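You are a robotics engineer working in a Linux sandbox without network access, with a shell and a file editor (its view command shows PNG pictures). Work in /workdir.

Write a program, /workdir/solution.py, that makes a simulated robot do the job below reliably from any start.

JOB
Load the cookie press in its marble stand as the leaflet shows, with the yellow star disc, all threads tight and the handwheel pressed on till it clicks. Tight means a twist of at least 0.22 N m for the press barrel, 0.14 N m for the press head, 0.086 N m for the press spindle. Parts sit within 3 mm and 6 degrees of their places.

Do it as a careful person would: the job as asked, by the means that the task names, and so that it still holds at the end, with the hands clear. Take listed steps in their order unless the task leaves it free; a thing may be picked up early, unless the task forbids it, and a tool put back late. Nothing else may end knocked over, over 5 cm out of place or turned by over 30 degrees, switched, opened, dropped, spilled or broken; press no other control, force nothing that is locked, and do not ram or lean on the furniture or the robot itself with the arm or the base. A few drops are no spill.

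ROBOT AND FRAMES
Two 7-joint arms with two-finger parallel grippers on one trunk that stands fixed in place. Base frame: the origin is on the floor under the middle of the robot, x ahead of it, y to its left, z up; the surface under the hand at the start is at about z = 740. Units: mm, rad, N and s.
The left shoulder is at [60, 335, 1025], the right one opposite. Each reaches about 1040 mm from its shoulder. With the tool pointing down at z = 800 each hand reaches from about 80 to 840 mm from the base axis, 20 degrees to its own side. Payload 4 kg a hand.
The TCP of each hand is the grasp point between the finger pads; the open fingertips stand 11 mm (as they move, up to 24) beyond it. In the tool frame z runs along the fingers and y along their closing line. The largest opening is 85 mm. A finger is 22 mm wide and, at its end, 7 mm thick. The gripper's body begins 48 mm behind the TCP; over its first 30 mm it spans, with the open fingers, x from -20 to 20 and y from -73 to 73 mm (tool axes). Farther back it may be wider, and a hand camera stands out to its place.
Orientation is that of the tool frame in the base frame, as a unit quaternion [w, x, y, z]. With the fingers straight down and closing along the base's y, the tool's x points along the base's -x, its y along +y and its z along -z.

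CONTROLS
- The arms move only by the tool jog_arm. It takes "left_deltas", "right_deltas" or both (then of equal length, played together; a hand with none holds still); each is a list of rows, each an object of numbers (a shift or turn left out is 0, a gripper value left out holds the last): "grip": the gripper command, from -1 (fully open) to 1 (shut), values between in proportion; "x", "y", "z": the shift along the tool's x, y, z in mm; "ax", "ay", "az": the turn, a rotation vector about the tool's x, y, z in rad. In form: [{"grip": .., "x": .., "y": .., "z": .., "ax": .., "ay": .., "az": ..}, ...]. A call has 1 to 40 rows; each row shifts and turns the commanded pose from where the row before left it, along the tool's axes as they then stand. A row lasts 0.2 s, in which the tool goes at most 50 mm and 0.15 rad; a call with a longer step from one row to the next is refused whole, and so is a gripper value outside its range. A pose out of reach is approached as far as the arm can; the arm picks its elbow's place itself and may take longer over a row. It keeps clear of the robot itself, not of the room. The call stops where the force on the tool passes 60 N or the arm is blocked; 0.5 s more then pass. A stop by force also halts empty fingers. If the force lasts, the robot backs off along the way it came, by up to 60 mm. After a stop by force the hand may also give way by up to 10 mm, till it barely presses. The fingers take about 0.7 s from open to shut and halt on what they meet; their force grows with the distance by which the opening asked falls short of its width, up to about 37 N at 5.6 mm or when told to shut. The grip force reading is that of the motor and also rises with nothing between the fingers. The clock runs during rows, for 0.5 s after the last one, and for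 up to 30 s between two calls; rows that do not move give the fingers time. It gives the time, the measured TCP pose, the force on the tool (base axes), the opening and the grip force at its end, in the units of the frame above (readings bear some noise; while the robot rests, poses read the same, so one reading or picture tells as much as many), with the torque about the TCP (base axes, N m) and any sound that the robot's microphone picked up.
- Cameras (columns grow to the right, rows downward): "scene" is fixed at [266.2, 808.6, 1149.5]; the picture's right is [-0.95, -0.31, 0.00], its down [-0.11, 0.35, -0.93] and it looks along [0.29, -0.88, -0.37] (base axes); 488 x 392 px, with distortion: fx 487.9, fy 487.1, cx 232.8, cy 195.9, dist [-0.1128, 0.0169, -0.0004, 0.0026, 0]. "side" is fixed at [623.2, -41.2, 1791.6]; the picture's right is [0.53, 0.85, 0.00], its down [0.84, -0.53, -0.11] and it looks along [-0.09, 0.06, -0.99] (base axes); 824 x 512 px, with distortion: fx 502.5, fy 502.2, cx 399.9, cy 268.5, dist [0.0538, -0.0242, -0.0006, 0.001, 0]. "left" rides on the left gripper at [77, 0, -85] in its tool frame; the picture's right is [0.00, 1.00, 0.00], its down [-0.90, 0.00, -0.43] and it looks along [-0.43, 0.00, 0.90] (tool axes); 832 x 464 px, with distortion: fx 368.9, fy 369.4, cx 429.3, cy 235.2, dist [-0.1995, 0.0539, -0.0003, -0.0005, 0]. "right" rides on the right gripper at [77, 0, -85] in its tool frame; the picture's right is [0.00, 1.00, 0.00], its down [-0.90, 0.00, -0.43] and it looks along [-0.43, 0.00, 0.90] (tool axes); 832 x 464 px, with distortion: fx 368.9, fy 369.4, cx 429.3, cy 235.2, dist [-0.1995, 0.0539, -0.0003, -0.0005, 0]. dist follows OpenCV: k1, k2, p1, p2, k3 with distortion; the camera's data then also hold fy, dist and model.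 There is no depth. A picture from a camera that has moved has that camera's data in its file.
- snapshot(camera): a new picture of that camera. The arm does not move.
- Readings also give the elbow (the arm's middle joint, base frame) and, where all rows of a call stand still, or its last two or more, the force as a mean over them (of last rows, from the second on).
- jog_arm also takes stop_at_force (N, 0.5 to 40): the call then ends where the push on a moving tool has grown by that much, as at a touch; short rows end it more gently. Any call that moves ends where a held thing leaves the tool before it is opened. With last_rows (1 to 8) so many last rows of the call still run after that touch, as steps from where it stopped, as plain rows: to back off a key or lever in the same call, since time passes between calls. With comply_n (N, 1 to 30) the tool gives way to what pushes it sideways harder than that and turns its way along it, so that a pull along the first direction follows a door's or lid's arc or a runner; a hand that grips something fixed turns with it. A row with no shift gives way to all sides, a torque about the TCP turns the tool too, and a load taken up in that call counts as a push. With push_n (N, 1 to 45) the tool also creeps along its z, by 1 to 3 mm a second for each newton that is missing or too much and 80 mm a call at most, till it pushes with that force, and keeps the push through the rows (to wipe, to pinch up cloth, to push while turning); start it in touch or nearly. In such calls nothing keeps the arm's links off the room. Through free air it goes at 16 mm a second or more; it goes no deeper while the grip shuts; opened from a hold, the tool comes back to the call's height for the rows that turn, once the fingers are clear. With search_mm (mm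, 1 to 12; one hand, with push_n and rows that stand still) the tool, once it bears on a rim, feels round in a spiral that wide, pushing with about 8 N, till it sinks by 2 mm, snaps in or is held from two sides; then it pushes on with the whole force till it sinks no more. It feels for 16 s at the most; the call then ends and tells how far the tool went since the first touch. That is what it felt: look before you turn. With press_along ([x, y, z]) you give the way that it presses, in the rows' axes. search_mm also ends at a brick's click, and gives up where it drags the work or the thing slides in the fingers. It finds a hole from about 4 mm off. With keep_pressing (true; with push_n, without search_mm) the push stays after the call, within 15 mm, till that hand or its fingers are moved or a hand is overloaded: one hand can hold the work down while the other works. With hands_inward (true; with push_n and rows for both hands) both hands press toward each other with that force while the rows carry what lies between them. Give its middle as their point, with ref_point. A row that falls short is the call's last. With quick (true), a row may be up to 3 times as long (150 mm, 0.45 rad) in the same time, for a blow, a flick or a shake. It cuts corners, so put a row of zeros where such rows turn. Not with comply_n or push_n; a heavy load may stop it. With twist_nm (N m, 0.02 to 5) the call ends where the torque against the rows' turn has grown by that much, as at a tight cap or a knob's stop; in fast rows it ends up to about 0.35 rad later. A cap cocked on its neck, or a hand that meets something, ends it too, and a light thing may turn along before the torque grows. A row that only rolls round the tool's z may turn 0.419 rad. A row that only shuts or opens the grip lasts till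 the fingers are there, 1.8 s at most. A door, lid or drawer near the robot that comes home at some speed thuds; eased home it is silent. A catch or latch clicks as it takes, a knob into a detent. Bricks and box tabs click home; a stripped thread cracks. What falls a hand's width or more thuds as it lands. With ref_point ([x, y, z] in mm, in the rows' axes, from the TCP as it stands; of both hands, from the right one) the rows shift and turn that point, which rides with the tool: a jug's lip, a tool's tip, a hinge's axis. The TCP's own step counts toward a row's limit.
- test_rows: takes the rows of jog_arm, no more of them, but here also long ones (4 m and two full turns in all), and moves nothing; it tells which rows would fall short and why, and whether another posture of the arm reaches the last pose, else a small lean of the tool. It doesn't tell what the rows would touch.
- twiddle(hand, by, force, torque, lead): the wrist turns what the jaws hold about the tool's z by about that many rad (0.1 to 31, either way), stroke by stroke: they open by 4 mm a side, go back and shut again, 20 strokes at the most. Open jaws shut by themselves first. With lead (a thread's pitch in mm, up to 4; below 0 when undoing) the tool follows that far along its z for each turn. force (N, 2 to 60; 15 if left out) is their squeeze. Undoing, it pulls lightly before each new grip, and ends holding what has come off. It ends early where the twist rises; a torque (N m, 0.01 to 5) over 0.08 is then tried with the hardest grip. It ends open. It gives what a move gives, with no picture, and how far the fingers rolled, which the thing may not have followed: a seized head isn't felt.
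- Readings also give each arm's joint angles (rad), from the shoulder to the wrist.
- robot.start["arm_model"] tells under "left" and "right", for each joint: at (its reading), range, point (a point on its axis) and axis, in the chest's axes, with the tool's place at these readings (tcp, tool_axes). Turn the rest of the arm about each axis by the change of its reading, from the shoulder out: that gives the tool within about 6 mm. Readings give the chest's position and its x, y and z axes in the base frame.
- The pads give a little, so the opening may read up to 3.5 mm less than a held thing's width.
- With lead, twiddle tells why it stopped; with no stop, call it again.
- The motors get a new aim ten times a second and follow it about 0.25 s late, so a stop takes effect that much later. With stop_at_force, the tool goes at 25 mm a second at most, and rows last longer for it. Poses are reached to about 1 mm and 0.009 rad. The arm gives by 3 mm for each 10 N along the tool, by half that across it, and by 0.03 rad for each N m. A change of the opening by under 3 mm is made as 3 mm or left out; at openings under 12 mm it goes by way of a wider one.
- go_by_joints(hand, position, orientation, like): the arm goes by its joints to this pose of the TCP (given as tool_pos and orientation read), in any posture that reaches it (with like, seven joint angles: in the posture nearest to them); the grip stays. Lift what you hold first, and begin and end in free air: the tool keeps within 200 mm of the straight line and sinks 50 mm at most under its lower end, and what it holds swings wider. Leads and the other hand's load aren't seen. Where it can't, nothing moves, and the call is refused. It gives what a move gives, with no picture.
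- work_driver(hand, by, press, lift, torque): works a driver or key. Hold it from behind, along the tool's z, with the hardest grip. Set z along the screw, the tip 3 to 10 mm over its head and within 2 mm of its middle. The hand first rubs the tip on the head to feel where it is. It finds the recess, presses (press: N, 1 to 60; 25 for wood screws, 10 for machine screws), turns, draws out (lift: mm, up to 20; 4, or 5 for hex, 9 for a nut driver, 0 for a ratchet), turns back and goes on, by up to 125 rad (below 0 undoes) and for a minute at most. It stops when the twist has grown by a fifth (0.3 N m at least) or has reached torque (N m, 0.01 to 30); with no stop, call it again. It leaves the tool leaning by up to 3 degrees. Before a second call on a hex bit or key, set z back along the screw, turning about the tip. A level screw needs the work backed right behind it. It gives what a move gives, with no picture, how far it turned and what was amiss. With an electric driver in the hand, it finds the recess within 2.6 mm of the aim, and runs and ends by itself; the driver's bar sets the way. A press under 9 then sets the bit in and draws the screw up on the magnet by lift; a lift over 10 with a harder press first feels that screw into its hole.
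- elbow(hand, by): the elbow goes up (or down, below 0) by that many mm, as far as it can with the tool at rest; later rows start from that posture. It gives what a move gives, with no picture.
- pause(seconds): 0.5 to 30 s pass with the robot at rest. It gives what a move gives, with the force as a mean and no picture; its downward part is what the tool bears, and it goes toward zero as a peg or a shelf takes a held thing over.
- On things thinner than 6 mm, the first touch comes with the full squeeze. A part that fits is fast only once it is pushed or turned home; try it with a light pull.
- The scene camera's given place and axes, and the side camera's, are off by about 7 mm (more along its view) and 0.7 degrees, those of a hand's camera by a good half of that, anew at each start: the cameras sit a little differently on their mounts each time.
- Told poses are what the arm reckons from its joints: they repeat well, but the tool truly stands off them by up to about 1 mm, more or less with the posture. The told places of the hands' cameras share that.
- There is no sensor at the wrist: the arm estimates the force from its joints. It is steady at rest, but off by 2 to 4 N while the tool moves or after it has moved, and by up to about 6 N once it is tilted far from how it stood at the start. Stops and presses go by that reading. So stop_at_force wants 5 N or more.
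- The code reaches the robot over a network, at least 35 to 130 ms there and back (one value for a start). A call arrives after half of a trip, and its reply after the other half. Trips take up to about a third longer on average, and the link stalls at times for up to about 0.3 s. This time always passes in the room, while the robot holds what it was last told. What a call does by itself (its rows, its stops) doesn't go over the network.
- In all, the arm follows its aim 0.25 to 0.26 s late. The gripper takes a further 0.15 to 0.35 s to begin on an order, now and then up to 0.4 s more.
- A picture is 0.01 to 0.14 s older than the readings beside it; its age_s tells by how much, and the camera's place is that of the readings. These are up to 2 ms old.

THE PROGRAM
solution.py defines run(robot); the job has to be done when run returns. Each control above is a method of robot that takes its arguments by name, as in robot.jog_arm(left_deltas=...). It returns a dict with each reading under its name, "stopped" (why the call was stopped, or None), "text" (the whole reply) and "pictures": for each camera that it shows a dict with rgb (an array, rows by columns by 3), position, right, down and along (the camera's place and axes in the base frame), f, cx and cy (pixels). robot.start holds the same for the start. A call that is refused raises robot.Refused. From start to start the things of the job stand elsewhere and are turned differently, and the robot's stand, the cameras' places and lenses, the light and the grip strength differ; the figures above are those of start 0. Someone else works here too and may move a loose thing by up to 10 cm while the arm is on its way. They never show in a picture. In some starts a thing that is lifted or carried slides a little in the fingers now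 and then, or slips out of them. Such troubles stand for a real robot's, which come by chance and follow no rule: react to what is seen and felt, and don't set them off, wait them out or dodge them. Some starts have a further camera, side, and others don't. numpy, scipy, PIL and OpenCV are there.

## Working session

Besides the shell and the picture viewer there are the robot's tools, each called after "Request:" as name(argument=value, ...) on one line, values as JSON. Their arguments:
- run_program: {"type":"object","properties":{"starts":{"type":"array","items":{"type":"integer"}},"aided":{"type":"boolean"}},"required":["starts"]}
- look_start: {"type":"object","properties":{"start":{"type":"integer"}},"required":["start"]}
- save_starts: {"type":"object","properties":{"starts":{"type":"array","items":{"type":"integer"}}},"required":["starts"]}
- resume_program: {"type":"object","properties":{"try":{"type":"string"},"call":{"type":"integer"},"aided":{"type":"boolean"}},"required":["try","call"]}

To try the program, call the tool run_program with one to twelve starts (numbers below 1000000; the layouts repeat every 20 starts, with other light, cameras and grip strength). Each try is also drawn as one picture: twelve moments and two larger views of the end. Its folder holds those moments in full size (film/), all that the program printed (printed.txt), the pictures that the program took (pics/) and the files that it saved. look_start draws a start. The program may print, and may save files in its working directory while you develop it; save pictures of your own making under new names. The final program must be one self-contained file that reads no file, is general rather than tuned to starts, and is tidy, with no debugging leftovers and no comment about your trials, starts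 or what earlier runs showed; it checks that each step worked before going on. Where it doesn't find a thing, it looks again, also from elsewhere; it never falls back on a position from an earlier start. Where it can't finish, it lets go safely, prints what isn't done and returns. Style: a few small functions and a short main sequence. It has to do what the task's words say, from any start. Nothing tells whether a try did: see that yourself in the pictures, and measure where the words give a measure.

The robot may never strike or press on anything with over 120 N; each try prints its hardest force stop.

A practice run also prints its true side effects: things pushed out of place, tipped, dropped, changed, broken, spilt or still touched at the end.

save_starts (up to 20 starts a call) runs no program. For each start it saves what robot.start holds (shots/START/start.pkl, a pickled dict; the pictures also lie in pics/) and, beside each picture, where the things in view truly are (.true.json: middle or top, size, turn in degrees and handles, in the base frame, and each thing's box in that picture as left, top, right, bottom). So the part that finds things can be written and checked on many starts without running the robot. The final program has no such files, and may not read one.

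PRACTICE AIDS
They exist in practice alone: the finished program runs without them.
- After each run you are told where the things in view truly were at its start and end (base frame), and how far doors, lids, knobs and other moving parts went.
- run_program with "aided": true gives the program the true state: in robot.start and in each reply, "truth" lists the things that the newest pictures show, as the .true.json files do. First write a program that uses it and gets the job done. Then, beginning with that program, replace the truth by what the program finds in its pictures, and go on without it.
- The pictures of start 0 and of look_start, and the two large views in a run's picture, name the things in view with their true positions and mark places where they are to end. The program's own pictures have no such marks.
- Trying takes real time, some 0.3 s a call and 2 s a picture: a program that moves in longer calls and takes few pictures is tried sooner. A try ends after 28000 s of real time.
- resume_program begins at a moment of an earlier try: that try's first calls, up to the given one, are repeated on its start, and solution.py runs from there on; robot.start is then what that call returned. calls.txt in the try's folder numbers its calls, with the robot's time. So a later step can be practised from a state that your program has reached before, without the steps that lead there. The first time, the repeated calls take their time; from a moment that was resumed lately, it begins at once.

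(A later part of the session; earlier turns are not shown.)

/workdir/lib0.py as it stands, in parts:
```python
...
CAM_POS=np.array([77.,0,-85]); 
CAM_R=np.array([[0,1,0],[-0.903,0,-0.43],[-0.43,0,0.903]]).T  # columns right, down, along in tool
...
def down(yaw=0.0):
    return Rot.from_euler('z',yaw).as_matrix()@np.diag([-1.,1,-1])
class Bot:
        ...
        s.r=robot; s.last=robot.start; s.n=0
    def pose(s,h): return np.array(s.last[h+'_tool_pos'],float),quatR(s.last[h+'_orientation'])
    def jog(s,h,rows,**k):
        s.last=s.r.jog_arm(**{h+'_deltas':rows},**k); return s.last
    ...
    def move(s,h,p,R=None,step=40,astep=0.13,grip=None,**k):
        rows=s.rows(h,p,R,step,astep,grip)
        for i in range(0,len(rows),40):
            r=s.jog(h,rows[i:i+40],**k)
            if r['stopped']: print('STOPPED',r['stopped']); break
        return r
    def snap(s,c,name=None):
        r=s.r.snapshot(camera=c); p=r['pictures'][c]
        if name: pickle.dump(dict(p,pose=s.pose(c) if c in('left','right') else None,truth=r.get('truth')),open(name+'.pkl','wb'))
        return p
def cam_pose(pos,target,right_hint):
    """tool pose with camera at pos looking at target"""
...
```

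View /workdir/tmp/leaf0.png

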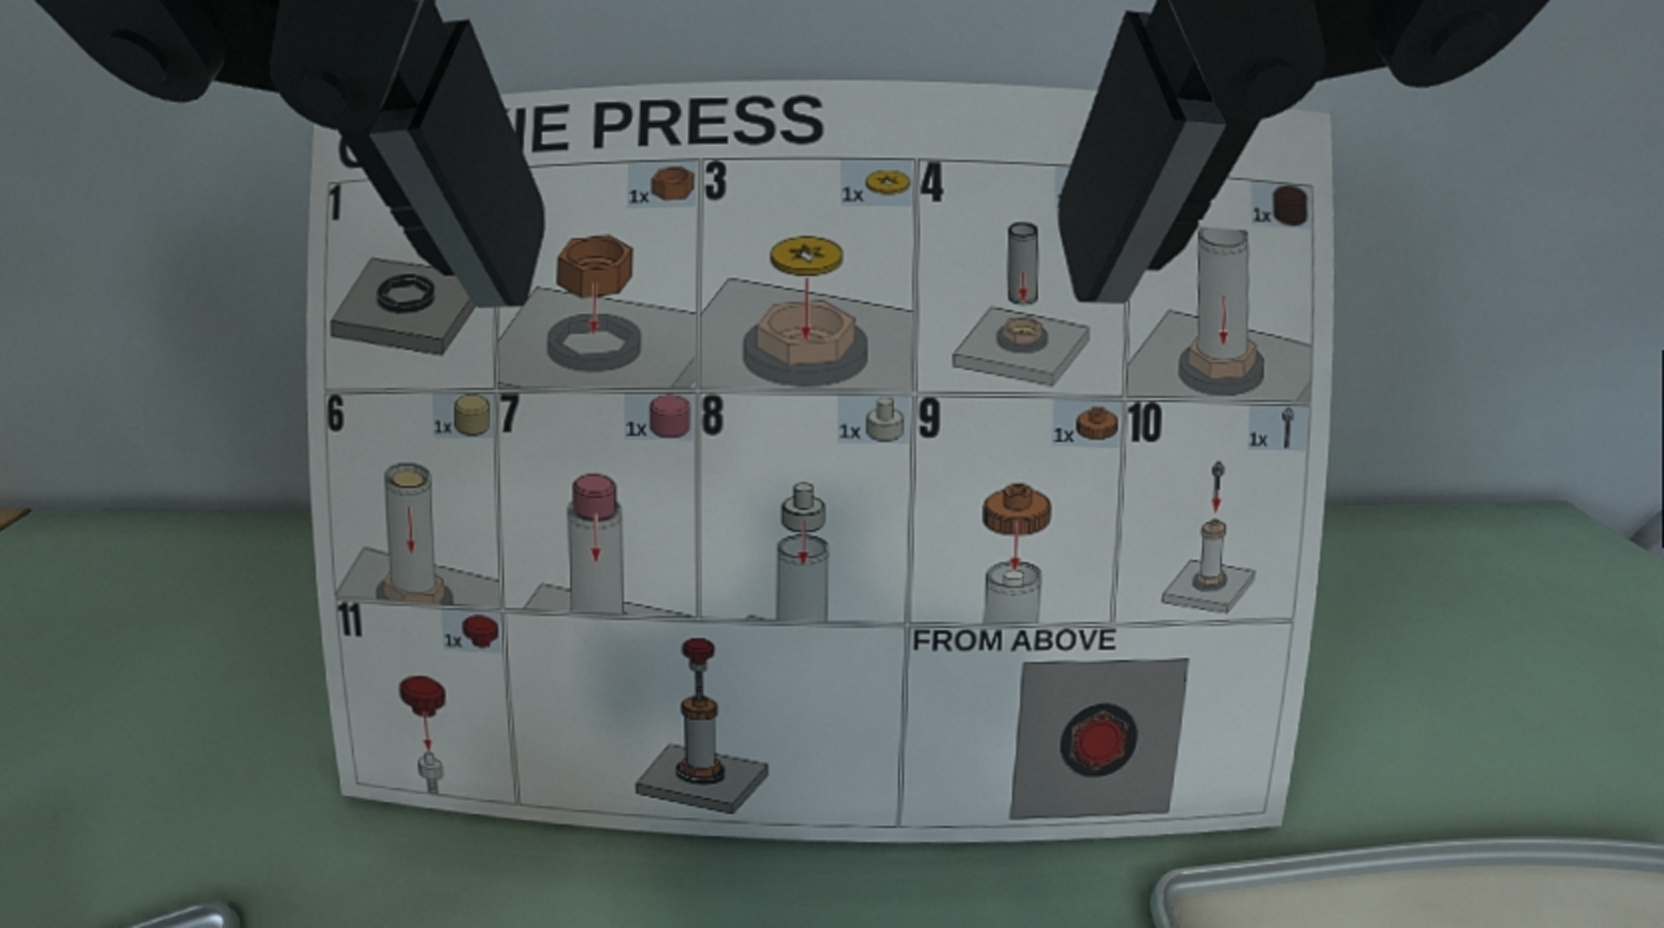

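View /workdir/tmp/leaf5.png

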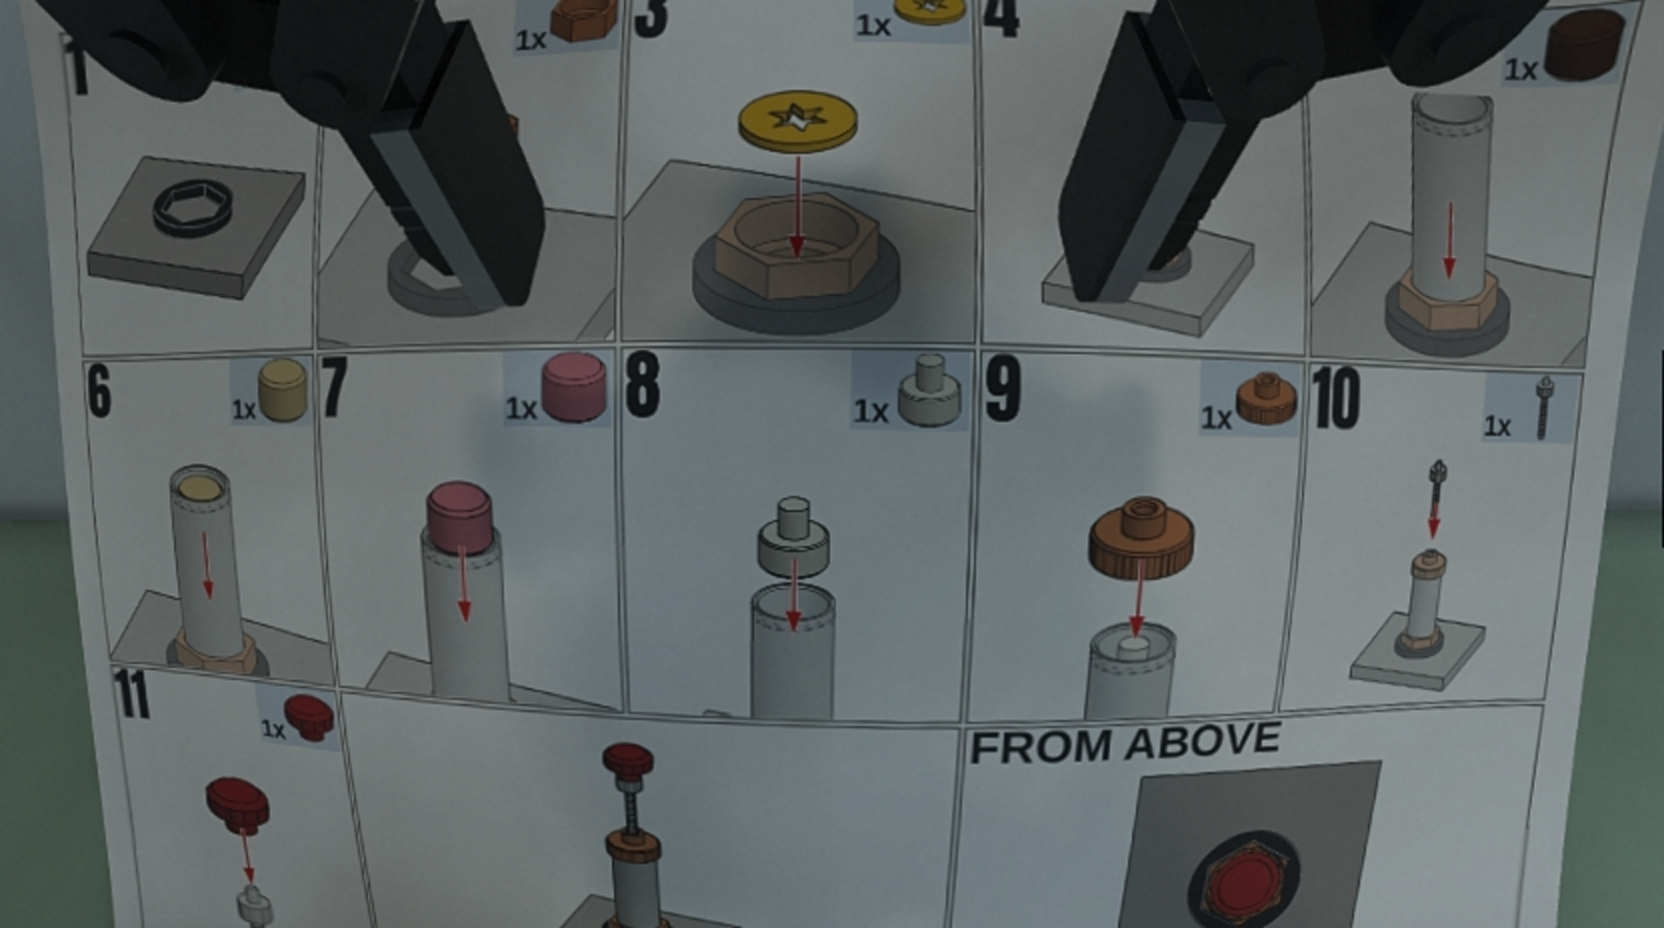

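View /workdir/tmp/leaf4.png

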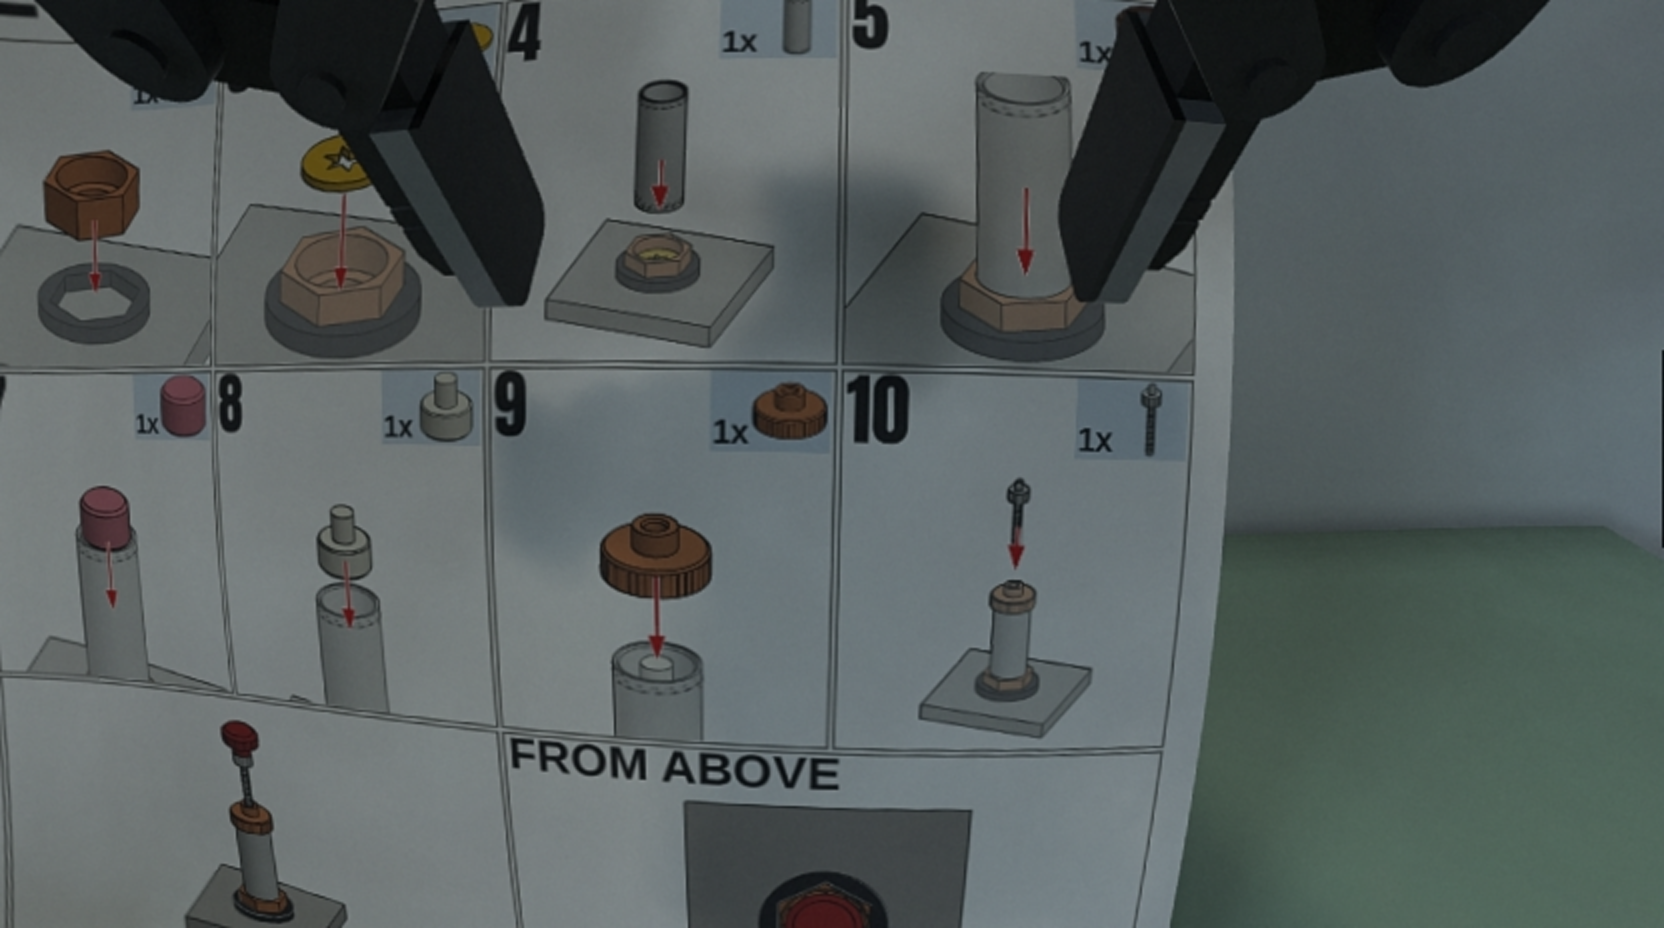

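View /workdir/tmp/leaf7.png

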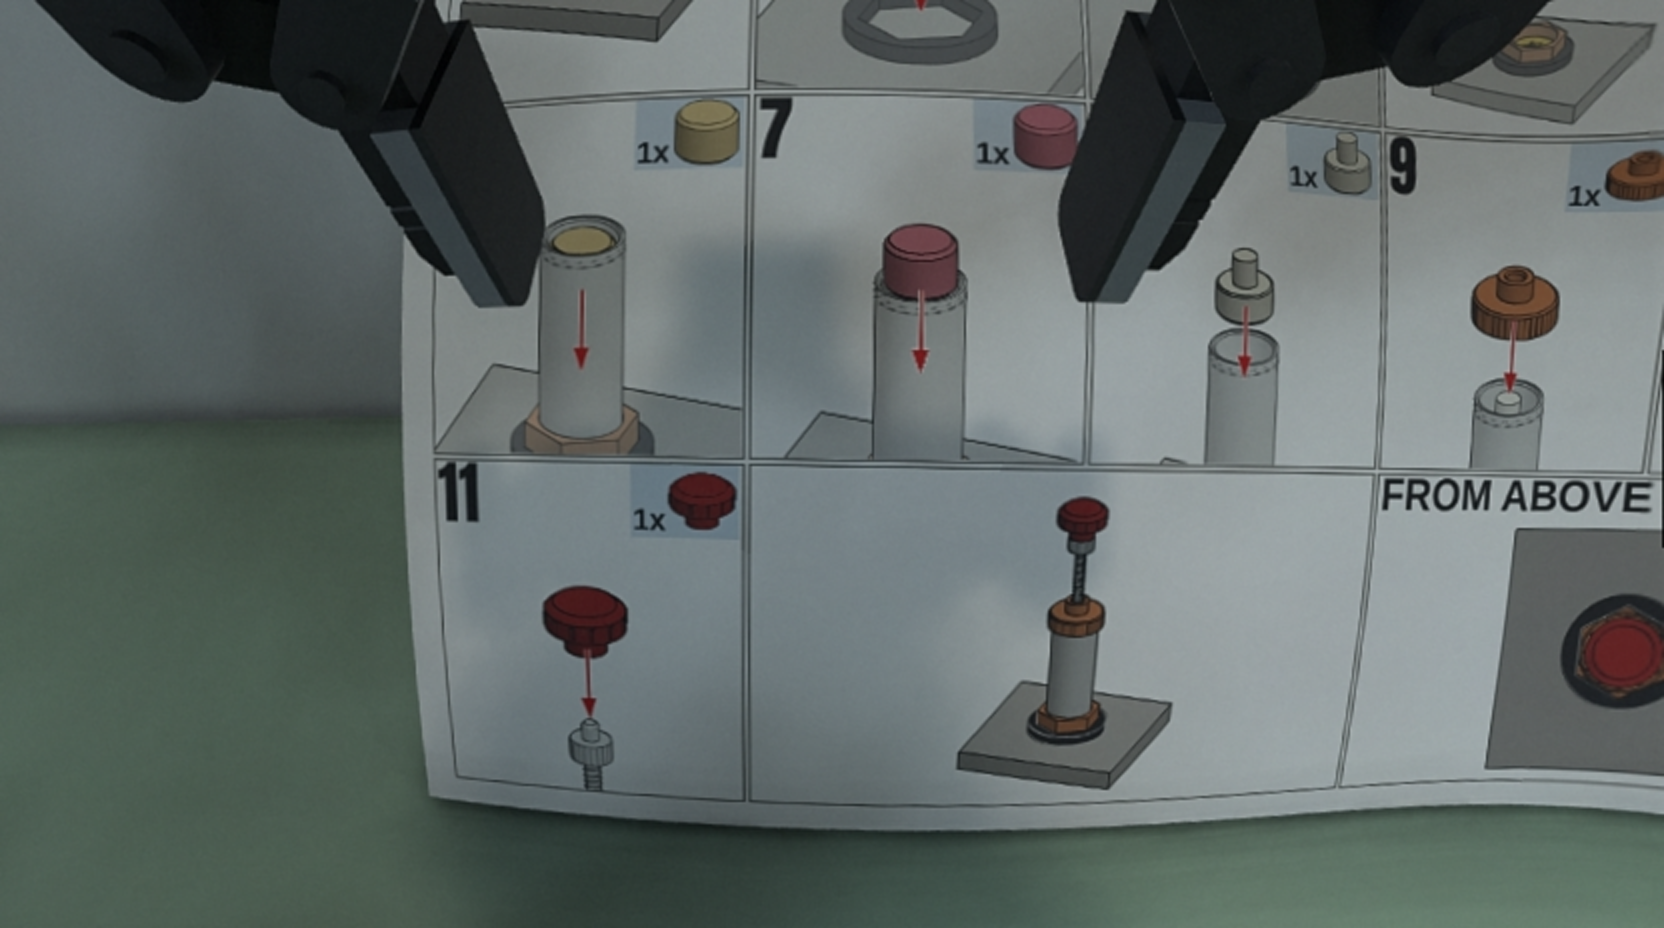

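```bash
cd /workdir; cat > solution.py <<'EOF'
import sys; sys.path.insert(0,'/workdir')
from lib0 import *
def run(robot):
    b=Bot(robot)
    T={t['name']:t for t in robot.start['truth']} if isinstance(robot.start['truth'],list) else robot.start['truth']
    print(robot.start['truth'])
    def look(h,t,el,dist,name,az=0):
        t=np.array(t,float); el=np.radians(el); az=np.radians(az)
        d=np.array([-np.cos(el)*np.cos(az),-np.cos(el)*np.sin(az),np.sin(el)])
        p,R=cam_pose(t+d*dist,t,[-np.sin(az),np.cos(az),0])
        b.move(h,p,R); b.last=robot.pause(seconds=0.5)
        print(name,p,b.pose(h)[0],b.last[h+'_joint angles'])
        b.snap(h,name)
    b.move('left',[450,280,1050])
    look('right',[608,-20,765],65,190,'stand')
    look('right',[608,-20,765],45,190,'stand2')
    look('right',[540,-284,758],65,170,'disc')
    look('right',[665,-284,758],65,190,'dough')
    b.move('right',[450,-284,900])
    look('right',[540,-284,758],30,200,'disc2')
    b.move('right',[450,-284,1000],down())
    look('left',[515,189,756],65,170,'ring')
    look('left',[540,278,756],65,170,'head')
    look('left',[459,322,756],65,170,'wheel')
    b.move('left',[500,300,950])
    look('left',[607,368,800],55,190,'spindle')
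    b.move('left',[550,300,950])
    look('left',[655,242,850],65,170,'barrel')
    b.move('left',[500,300,950])
    look('left',[607,368,790],25,250,'spindle2')
    look('left',[500,300,760],30,230,'wheel2')
    b.move('left',[450,300,1000],down())
EOF
cat > show.py <<'EOF'
import sys,pickle,cv2,numpy as np,glob
# show.py run out names...   (crop centre, upscale)
run=glob.glob(f'/workdir/runs/{sys.argv[1]}*')[0]; out=sys.argv[2]
ims=[]
for n in sys.argv[3:]:
    p=pickle.load(open(f'{run}/{n}.pkl','rb'))
    im=p['rgb'][:,:,::-1].copy()
    im=np.clip(im*(230/np.percentile(im,99.5)),0,255).astype(np.uint8)
    im=cv2.rotate(im,cv2.ROTATE_180)
    im=im[60:420,200:640]
    im=cv2.resize(im,None,fx=2,fy=2,interpolation=cv2.INTER_CUBIC)
    cv2.putText(im,n,(5,25),0,0.8,(0,255,255),2); ims.append(im)
if len(ims)%2: ims.append(ims[0]*0)
cv2.imwrite(f'/workdir/tmp/{out}.png',np.vstack([np.hstack(ims[i:i+2]) for i in range(0,len(ims),2)]))
EOF
```

```text
(no output)
```

Request:
run_program(starts=[2], aided=true)

```text
start 2: the program ran to its end; ended at 49 s after 43 calls; force stops 0; side effects: none; picture: runs/003_start2/film.png
truly, at the start (base frame, mm): marble stand middle [608.0, -20.0, 756.0], turned -2.0 degrees; nose ring middle [515.0, 189.0, 756.0], turned -69.0 degrees; star disc middle [540.0, -284.0, 758.0], turned -90.0 degrees; cocoa dough middle [665.0, -284.0, 757.0], turned -90.0 degrees; vanilla dough middle [665.0, -364.0, 757.0], turned -90.0 degrees; cherry dough middle [665.0, -204.0, 757.0], turned -90.0 degrees; press piston middle [585.0, 215.0, 762.0], turned -69.0 degrees; press barrel middle [655.0, 242.0, 801.0], turned -69.0 degrees; press head middle [540.0, 278.0, 757.0], turned -69.0 degrees; press spindle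 middle [607.0, 368.0, 791.0], turned -69.0 degrees; press handwheel middle [459.0, 322.0, 758.0], turned -69.0 degrees; flower disc middle [540.0, -204.0, 758.0], turned -90.0 degrees; dough tray middle [615.0, -284.0, 748.0], turned -90.0 degrees; diamond disc middle [540.0, -364.0, 758.0], turned -90.0 degrees; press tray middle [560.0, 281.0, 762.0], turned -69.0 degrees; leaflet middle [869.0, -23.0, 873.0], turned -92.0 degrees
truly, at the end (base frame, mm): marble stand middle [608.0, -20.0, 756.0], turned -2.0 degrees; nose ring middle [515.0, 189.0, 756.0], turned -69.0 degrees; star disc middle [540.0, -284.0, 758.0], turned -90.0 degrees; cocoa dough middle [665.0, -284.0, 757.0], turned -90.0 degrees; vanilla dough middle [665.0, -364.0, 757.0], turned -90.0 degrees; cherry dough middle [665.0, -204.0, 757.0], turned -90.0 degrees; press piston middle [585.0, 215.0, 762.0], turned -69.0 degrees; press barrel middle [655.0, 242.0, 801.0], turned -69.0 degrees; press head middle [540.0, 278.0, 757.0], turned -69.0 degrees; press spindle middle [607.0, 368.0, 791.0], turned -69.0 degrees; press handwheel middle [459.0, 322.0, 758.0], turned -69.0 degrees; flower disc middle [540.0, -204.0, 758.0], turned -90.0 degrees; diamond disc middle [540.0, -364.0, 758.0], turned -90.0 degrees; press tray middle [560.0, 281.0, 762.0], turned -69.0 degrees; dough tray middle [615.0, -284.0, 748.0], turned -90.0 degrees
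6.0], 'yaw': -69.0, 'tilt': 0, 'foot_top_z': [744.0, 770.0]}, {'name': 'press spindle', 'centre': [607.0, 368.0, 791.0], 'size': [24.0, 24.0, 94.0], 'yaw': -69.0, 'tilt': 0, 'foot_top_z': [744.0, 838.0]}, {'name': 'press handwheel', 'centre': [459.0, 322.0, 758.0], 'size': [46.0, 46.0, 29.0], 'yaw': -69.0, 'tilt': 0, 'foot_top_z': [744.0, 773.0]}, {'name': 'flower disc', 'centre': [540.0, -204.0, 758.0], 'size': [44.0, 44.0, 4.0], 'yaw': -90.0, 'tilt': 0, 'foot_top_z': [756.0, 760.0]}, {'name': 'dough tray', 'centre': [615.0, -284.0, 748.0], 'size': [250.0, 270.0, 16.0], 'yaw': -90.0, 'tilt': 0, 'foot_top_z': [740.0, 756.0]}, {'name': 'diamond disc', 'centre': [540.0, -364.0, 758.0], 'size': [44.0, 44.0, 4.0], 'yaw': -90.0, 'tilt': 0, 'foot_top_z': [756.0, 760.0]}, {'name': 'press tray', 'centre': [560.0, 281.0, 762.0], 'size': [250.0, 270.0, 44.0], 'yaw': -69.0, 'tilt': 0, 'foot_top_z': [740.0, 784.0]}, {'name': 'leaflet', 'centre': [869.0, -23.0, 873.0], 'size': [420.0, 193.0, 265.0], 'yaw': -92.0, 'tilt': 0, 'foot_top_z': [740.0, 1005.0]}]
stand [604.01263372 -20.         851.57857466] [603.7 -19.7 851.1] [0.241, 1.031, -0.709, 1.009, 0.618, 1.295, 2.292]
stand2 [574.64148482 -20.         844.99348814] [575.1 -20.4 845.6] [0.323, 0.794, -0.543, 1.55, 0.883, 0.791, 1.848]
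disc [ 544.46499895 -284.          826.45241892] [ 545.1 -284.1  827.6] [-0.353, 0.813, -0.749, 1.644, 0.651, 0.955, 2.517]
dough [ 661.01263372 -284.          844.57857466] [ 660.6 -284.5  844.8] [-0.237, 0.997, -0.728, 1.133, 0.634, 1.237, 2.683]
disc2 [ 478.41405641 -284.          831.63395708] [ 479.2 -284.2  832.2] [-0.274, 0.578, -0.609, 2.475, 2.377, 0.606, 0.644]
ring [519.46499895 189.         824.45241892] [519.2 188.3 824. ] [0.03, 0.717, -0.421, 1.674, 0.367, 0.84, 2.532]
head [544.46499895 278.         824.45241892] [544.5 278.4 824.6] [-0.155, 0.726, -0.414, 1.649, 0.358, 0.852, 2.737]
wheel [463.46499895 322.         824.45241892] [463.9 322.1 824.7] [-0.291, 0.593, -0.436, 1.939, 0.374, 0.698, 2.77]
spindle [588.03899906 368.         884.57085268] [587.9 368.2 884.3] [-0.417, 0.641, -0.532, 1.628, 0.426, 0.819, 2.873]
barrel [659.46499895 242.         918.45241892] [659.5 243.3 918.3] [-0.08, 0.878, -0.529, 1.014, 0.403, 1.353, 2.768]
spindle2 [493.91539794 368.         879.11710207] [493.5 367.7 879.5] [0.119, 0.367, 0.36, 2.496, 0.564, -0.456, 2.716]
wheel2 [412.43329429 300.         848.63395708] [476.2 351.9 873. ] [-0.079, 0.351, 0.024, 2.532, 0.164, -0.415, 3.061]
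```

```bash
cd /workdir; python3 show.py 003 a stand stand2 disc disc2; python3 show.py 003 b ring head wheel dough;  python3 show.py 003 c spindle barrel spindle2 wheel2
```

```text
(no output)
```

View /workdir/tmp/a.png

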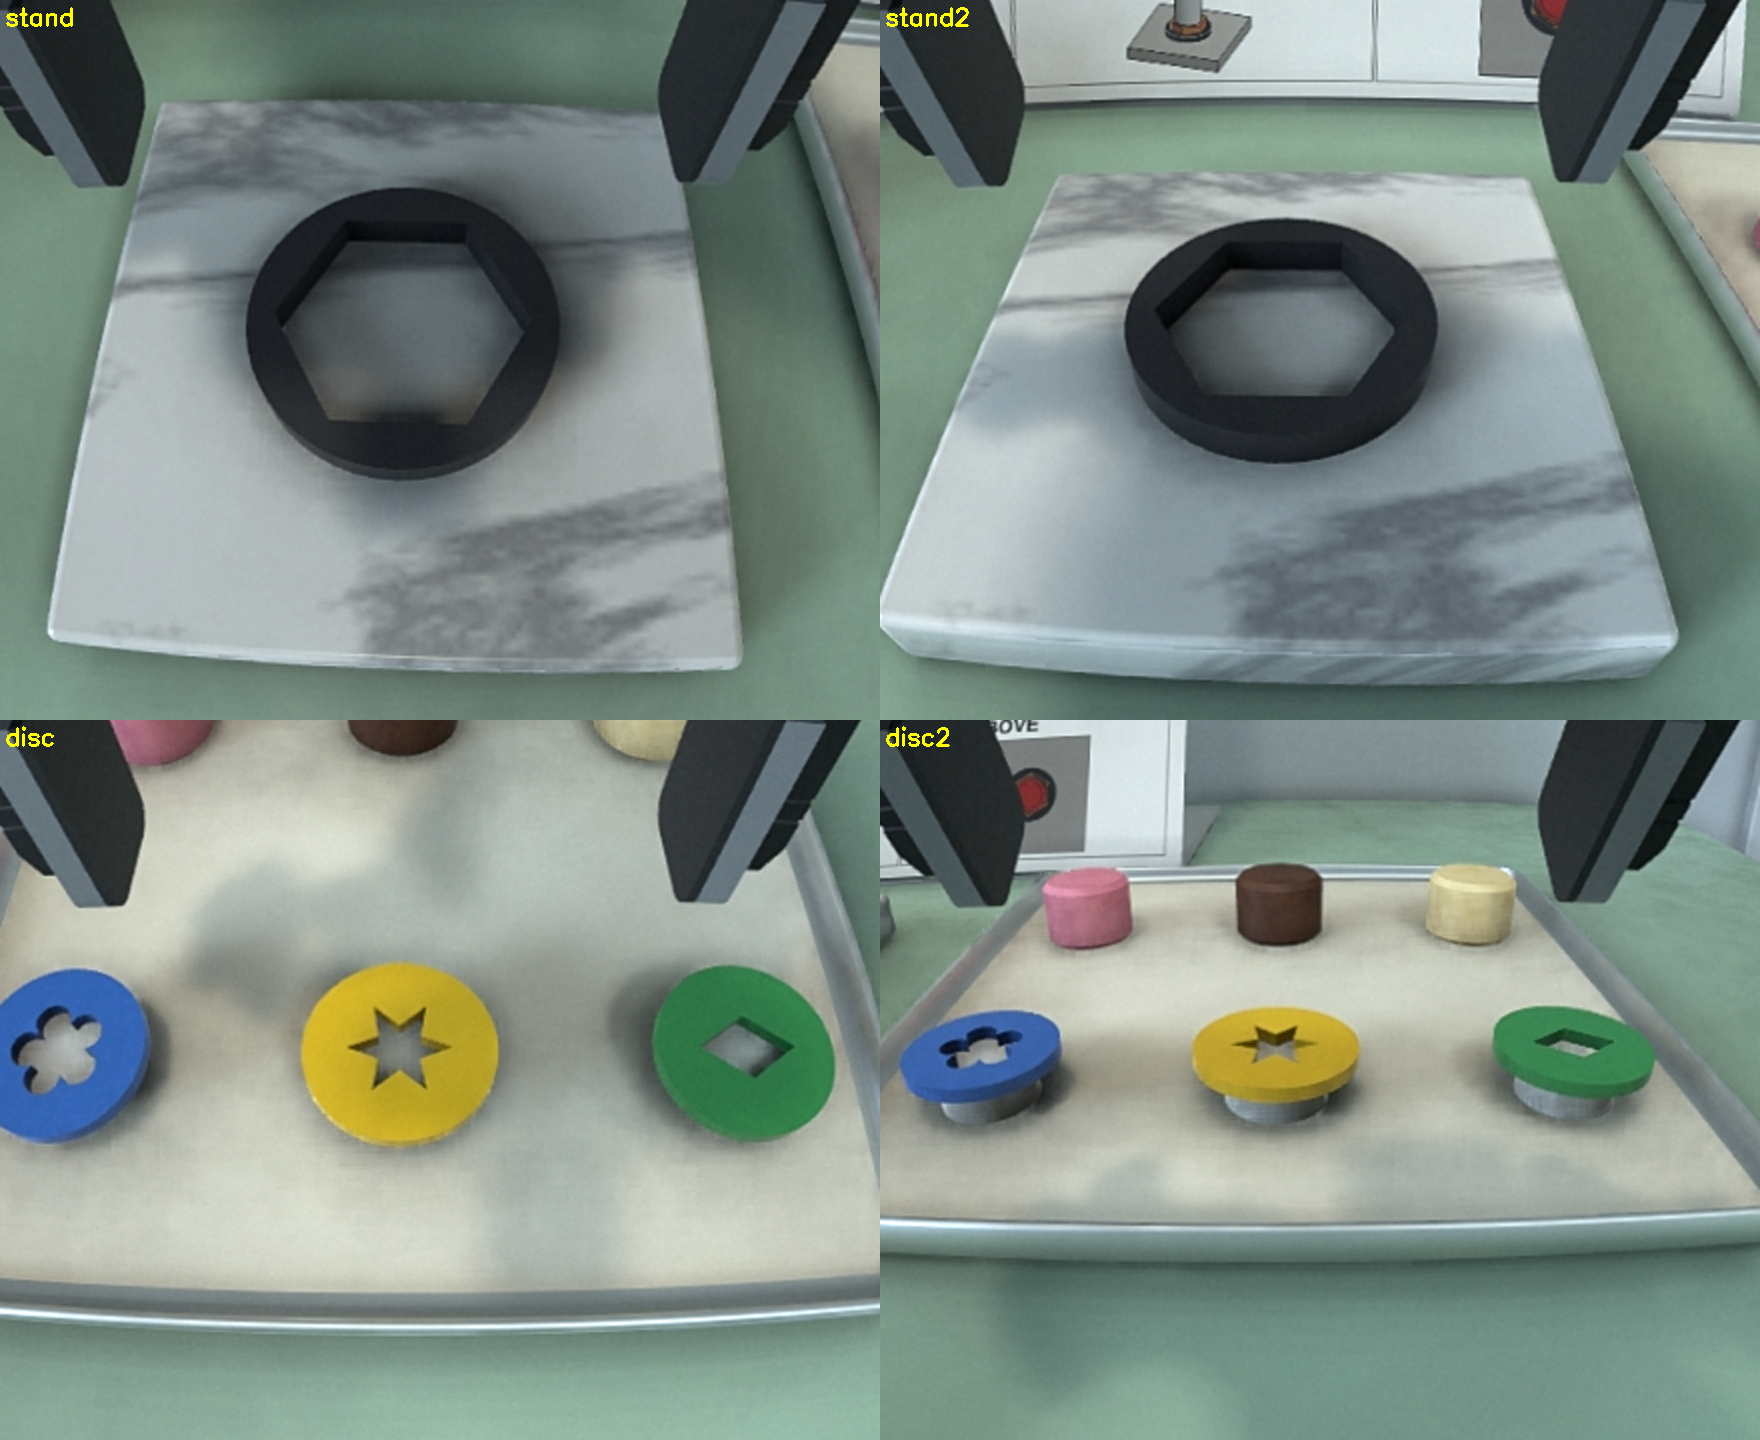

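View /workdir/tmp/b.png

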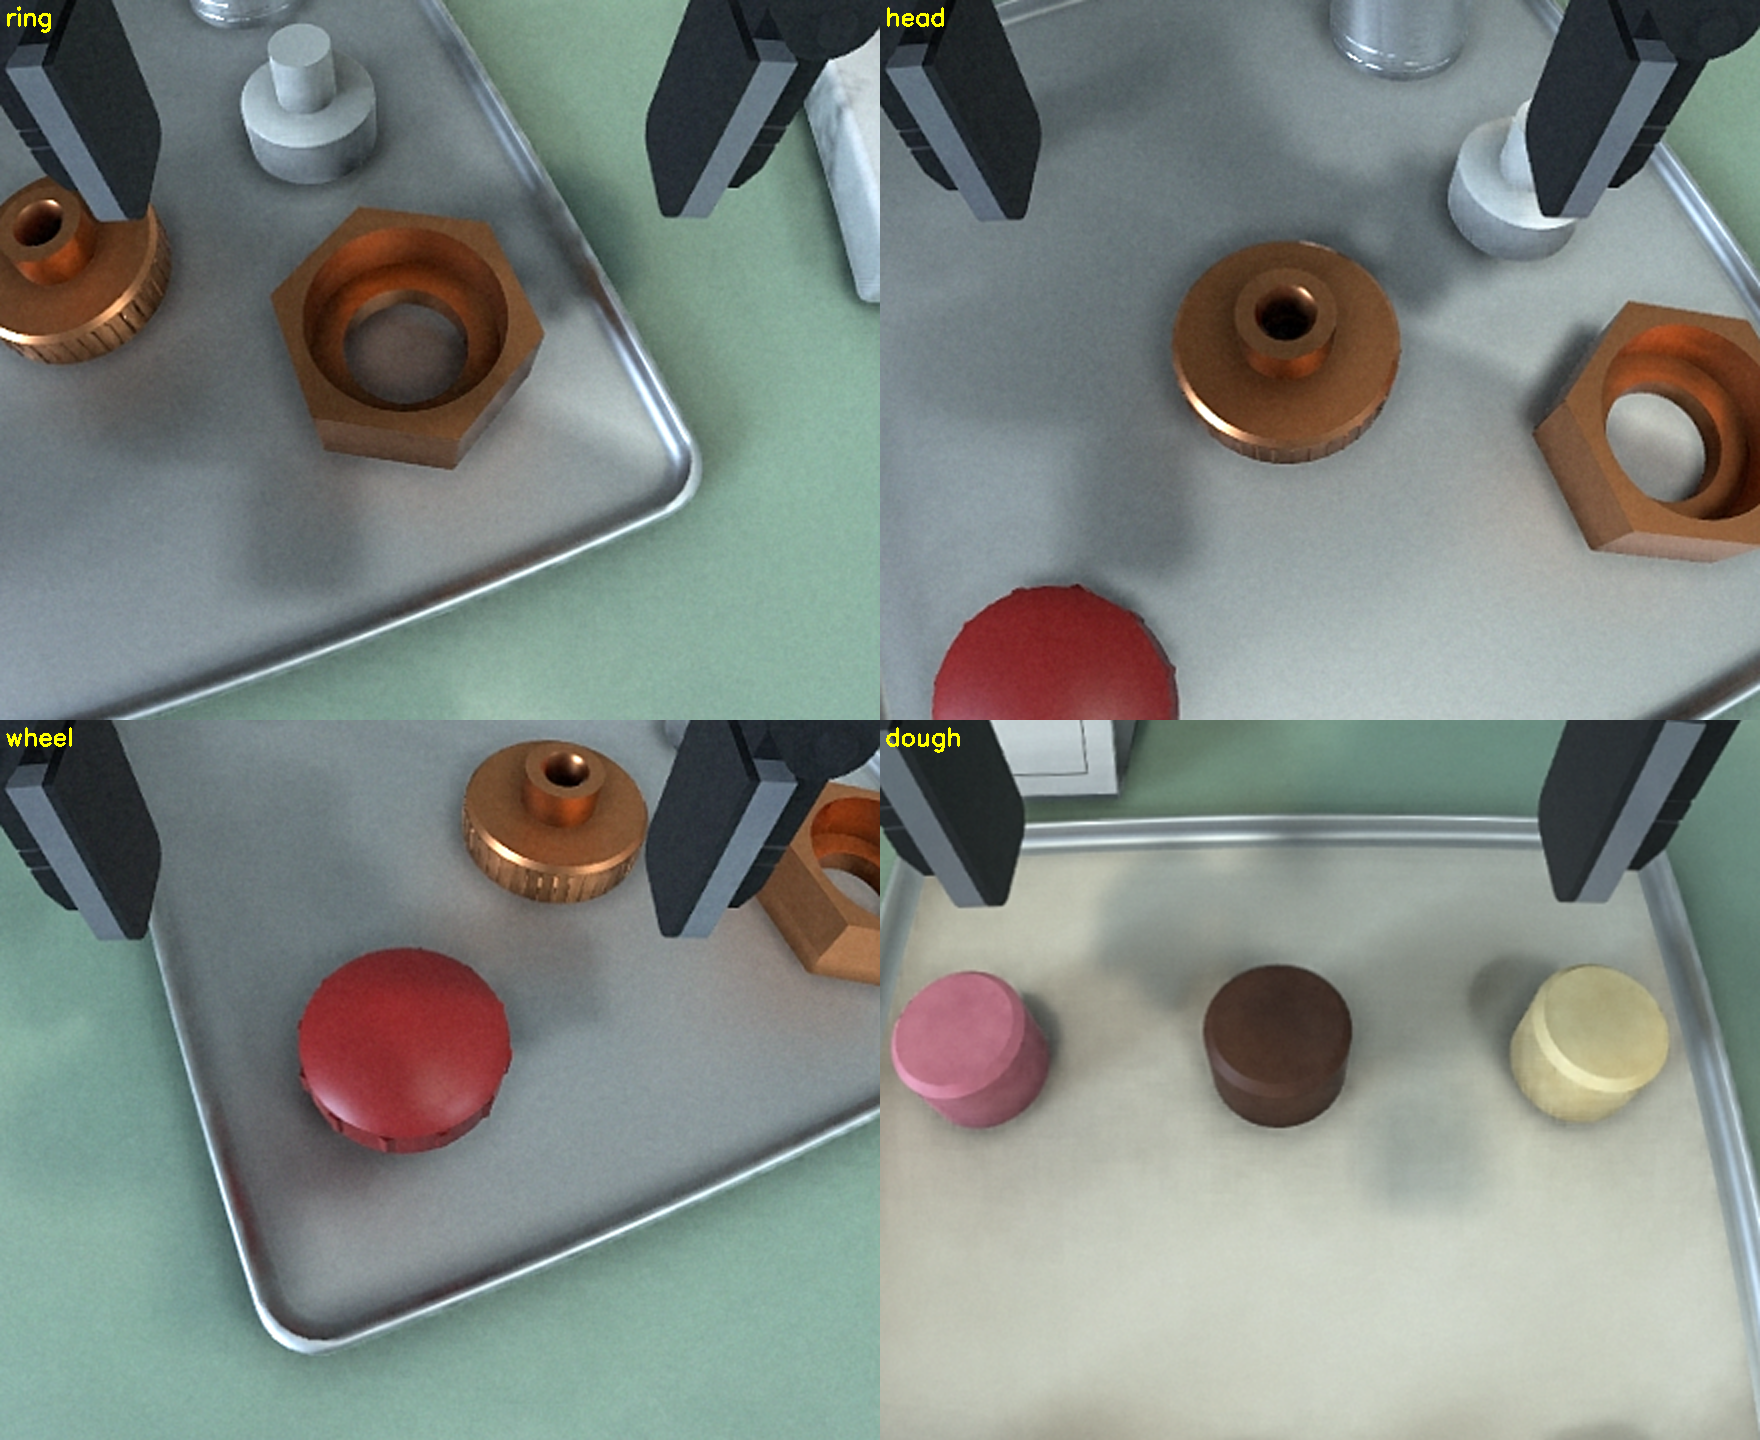

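View /workdir/tmp/c.png

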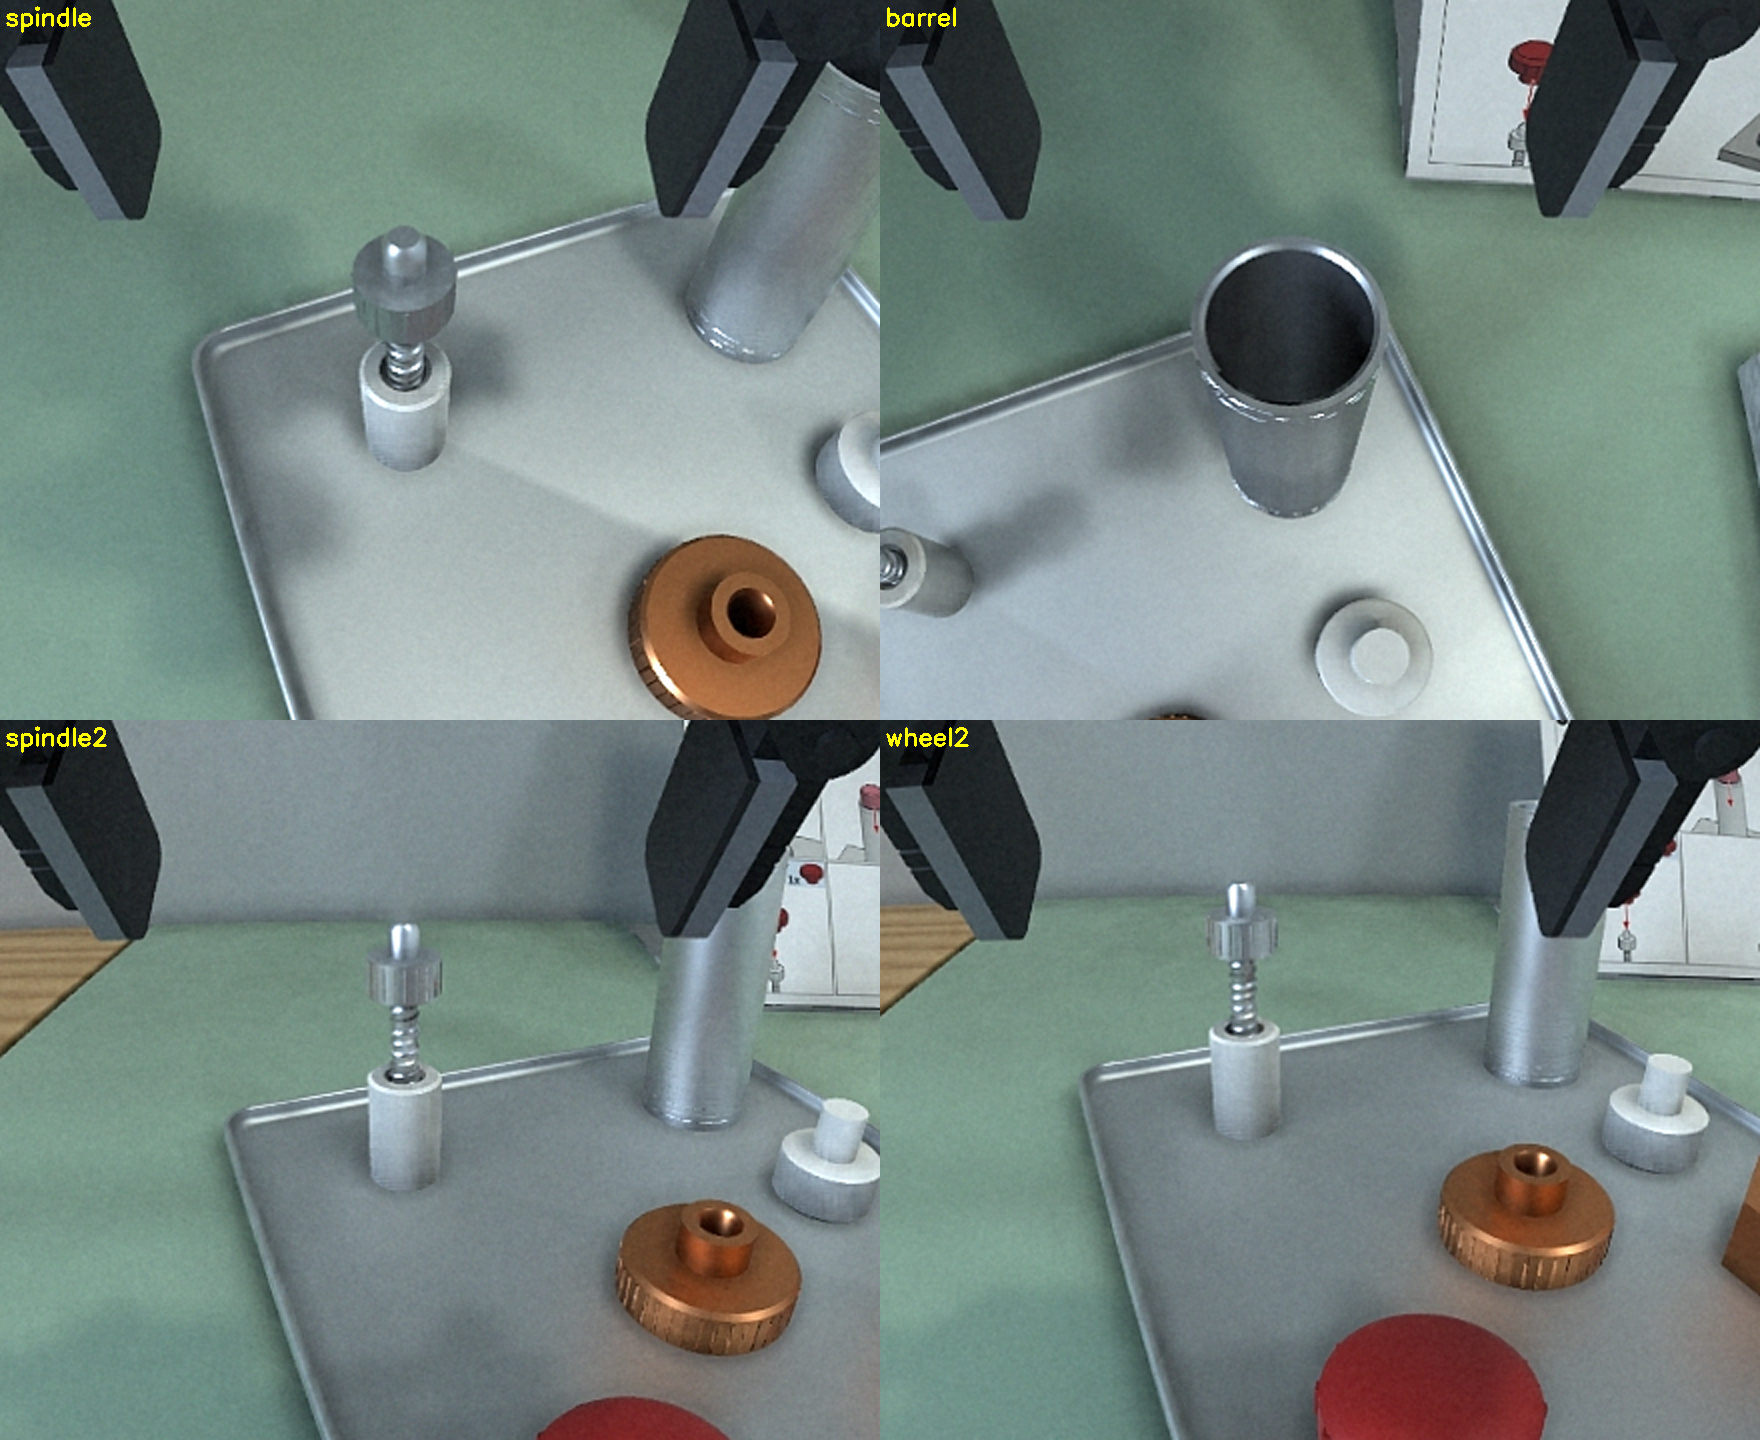

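```bash
cd /workdir; cat > solution.py <<'EOF'
import sys; sys.path.insert(0,'/workdir')
from lib0 import *
np.set_printoptions(precision=2,suppress=True,linewidth=200)
def run(robot):
    b=Bot(robot)
    def rep(tag,h='left'):
        r=b.last; p,R=b.pose(h)
        print(tag,r['time'],p,np.array(r[h+'_orientation'])*1000,'F',r[h+'_wrist_force'],'M',r[h+'_moment'],r[h+'_opening'],r[h+'_finger_force'],r['stopped'])
    b.move('right',[450,-300,1000],down())
    b.move('left',[600,0,900],down()); rep('move')
    for i in range(3): b.last=robot.pause(seconds=0.5); rep('pause')
    for i in range(3): b.jog('left',[{'x':0}]); rep('zero')
    for d in [0.3,0.3,0.3,0.3,-0.3,-0.3,-0.3,-0.3,1,1,-1,-1]:
        b.jog('left',[{'x':d}]); rep(f'x{d}')
    for d in [0.3,0.3,0.3,0.3,-0.3,-0.3,-0.3,-0.3,1,1,-1,-1]:
        b.jog('left',[{'y':d}]); rep(f'y{d}')
    for d in [0.3,0.3,0.3,-0.3,-0.3,-0.3]:
        b.jog('left',[{'z':d}]); rep(f'z{d}')
    for d in [0.3,0.3,-0.3,-0.3,-0.3,-0.3,0.3,0.3]:
        b.jog('left',[{'az':d}]); rep(f'az{d}')
    for i in range(4):
        b.move('left',[620,20,880],down()); rep('goto')
    print(b.last['text'])
    # touch the table
    b.move('left',[450,20,820],down())
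    for w in [85,53,45,36,16,0]:
        b.jog('left',[{'grip':1-w/42.5}]); rep(f'grip{w}')
        b.move('left',[450,20,772],down()); rep('above')
        b.jog('left',[{'z':1}]*30,stop_at_force=6); rep('touch')
        b.last=robot.pause(seconds=0.5); rep('pause')
        b.jog('left',[{'z':-1}]); rep('up1')
        b.jog('left',[{'z':-1}]); rep('up1')
        b.jog('left',[{'z':-20}]); rep('up')
    print(b.last['text'])
    b.jog('left',[{'grip':-1}])
    S=np.array([608,-20,772.])
    for h,sg in (('left',1),('right',-1)):
        k=0
        for yaw,tilt,dist in [(0,0,150),(-60,0,150),(-120,0,150),(60,0,150),(30,0,220),(0,25,150),(-40,25,150),(0,-20,170)]:
            R=down(np.radians(yaw*sg))@Rot.from_euler('y',-tilt,degrees=True).as_matrix()
            cam=S-R@CAM_R[:,2]*dist*1.1
            p=cam-R@CAM_POS
            b.move(h,p,R); b.last=robot.pause(seconds=0.5); rep(f'cal{p}',h); print(b.last[h+'_joint angles'],R[:,2])
            b.snap(h,f'cal_{h}{k}'); k+=1
        b.move(h,[450,300*sg,1000],down())
EOF
```

```text
(no output)
```

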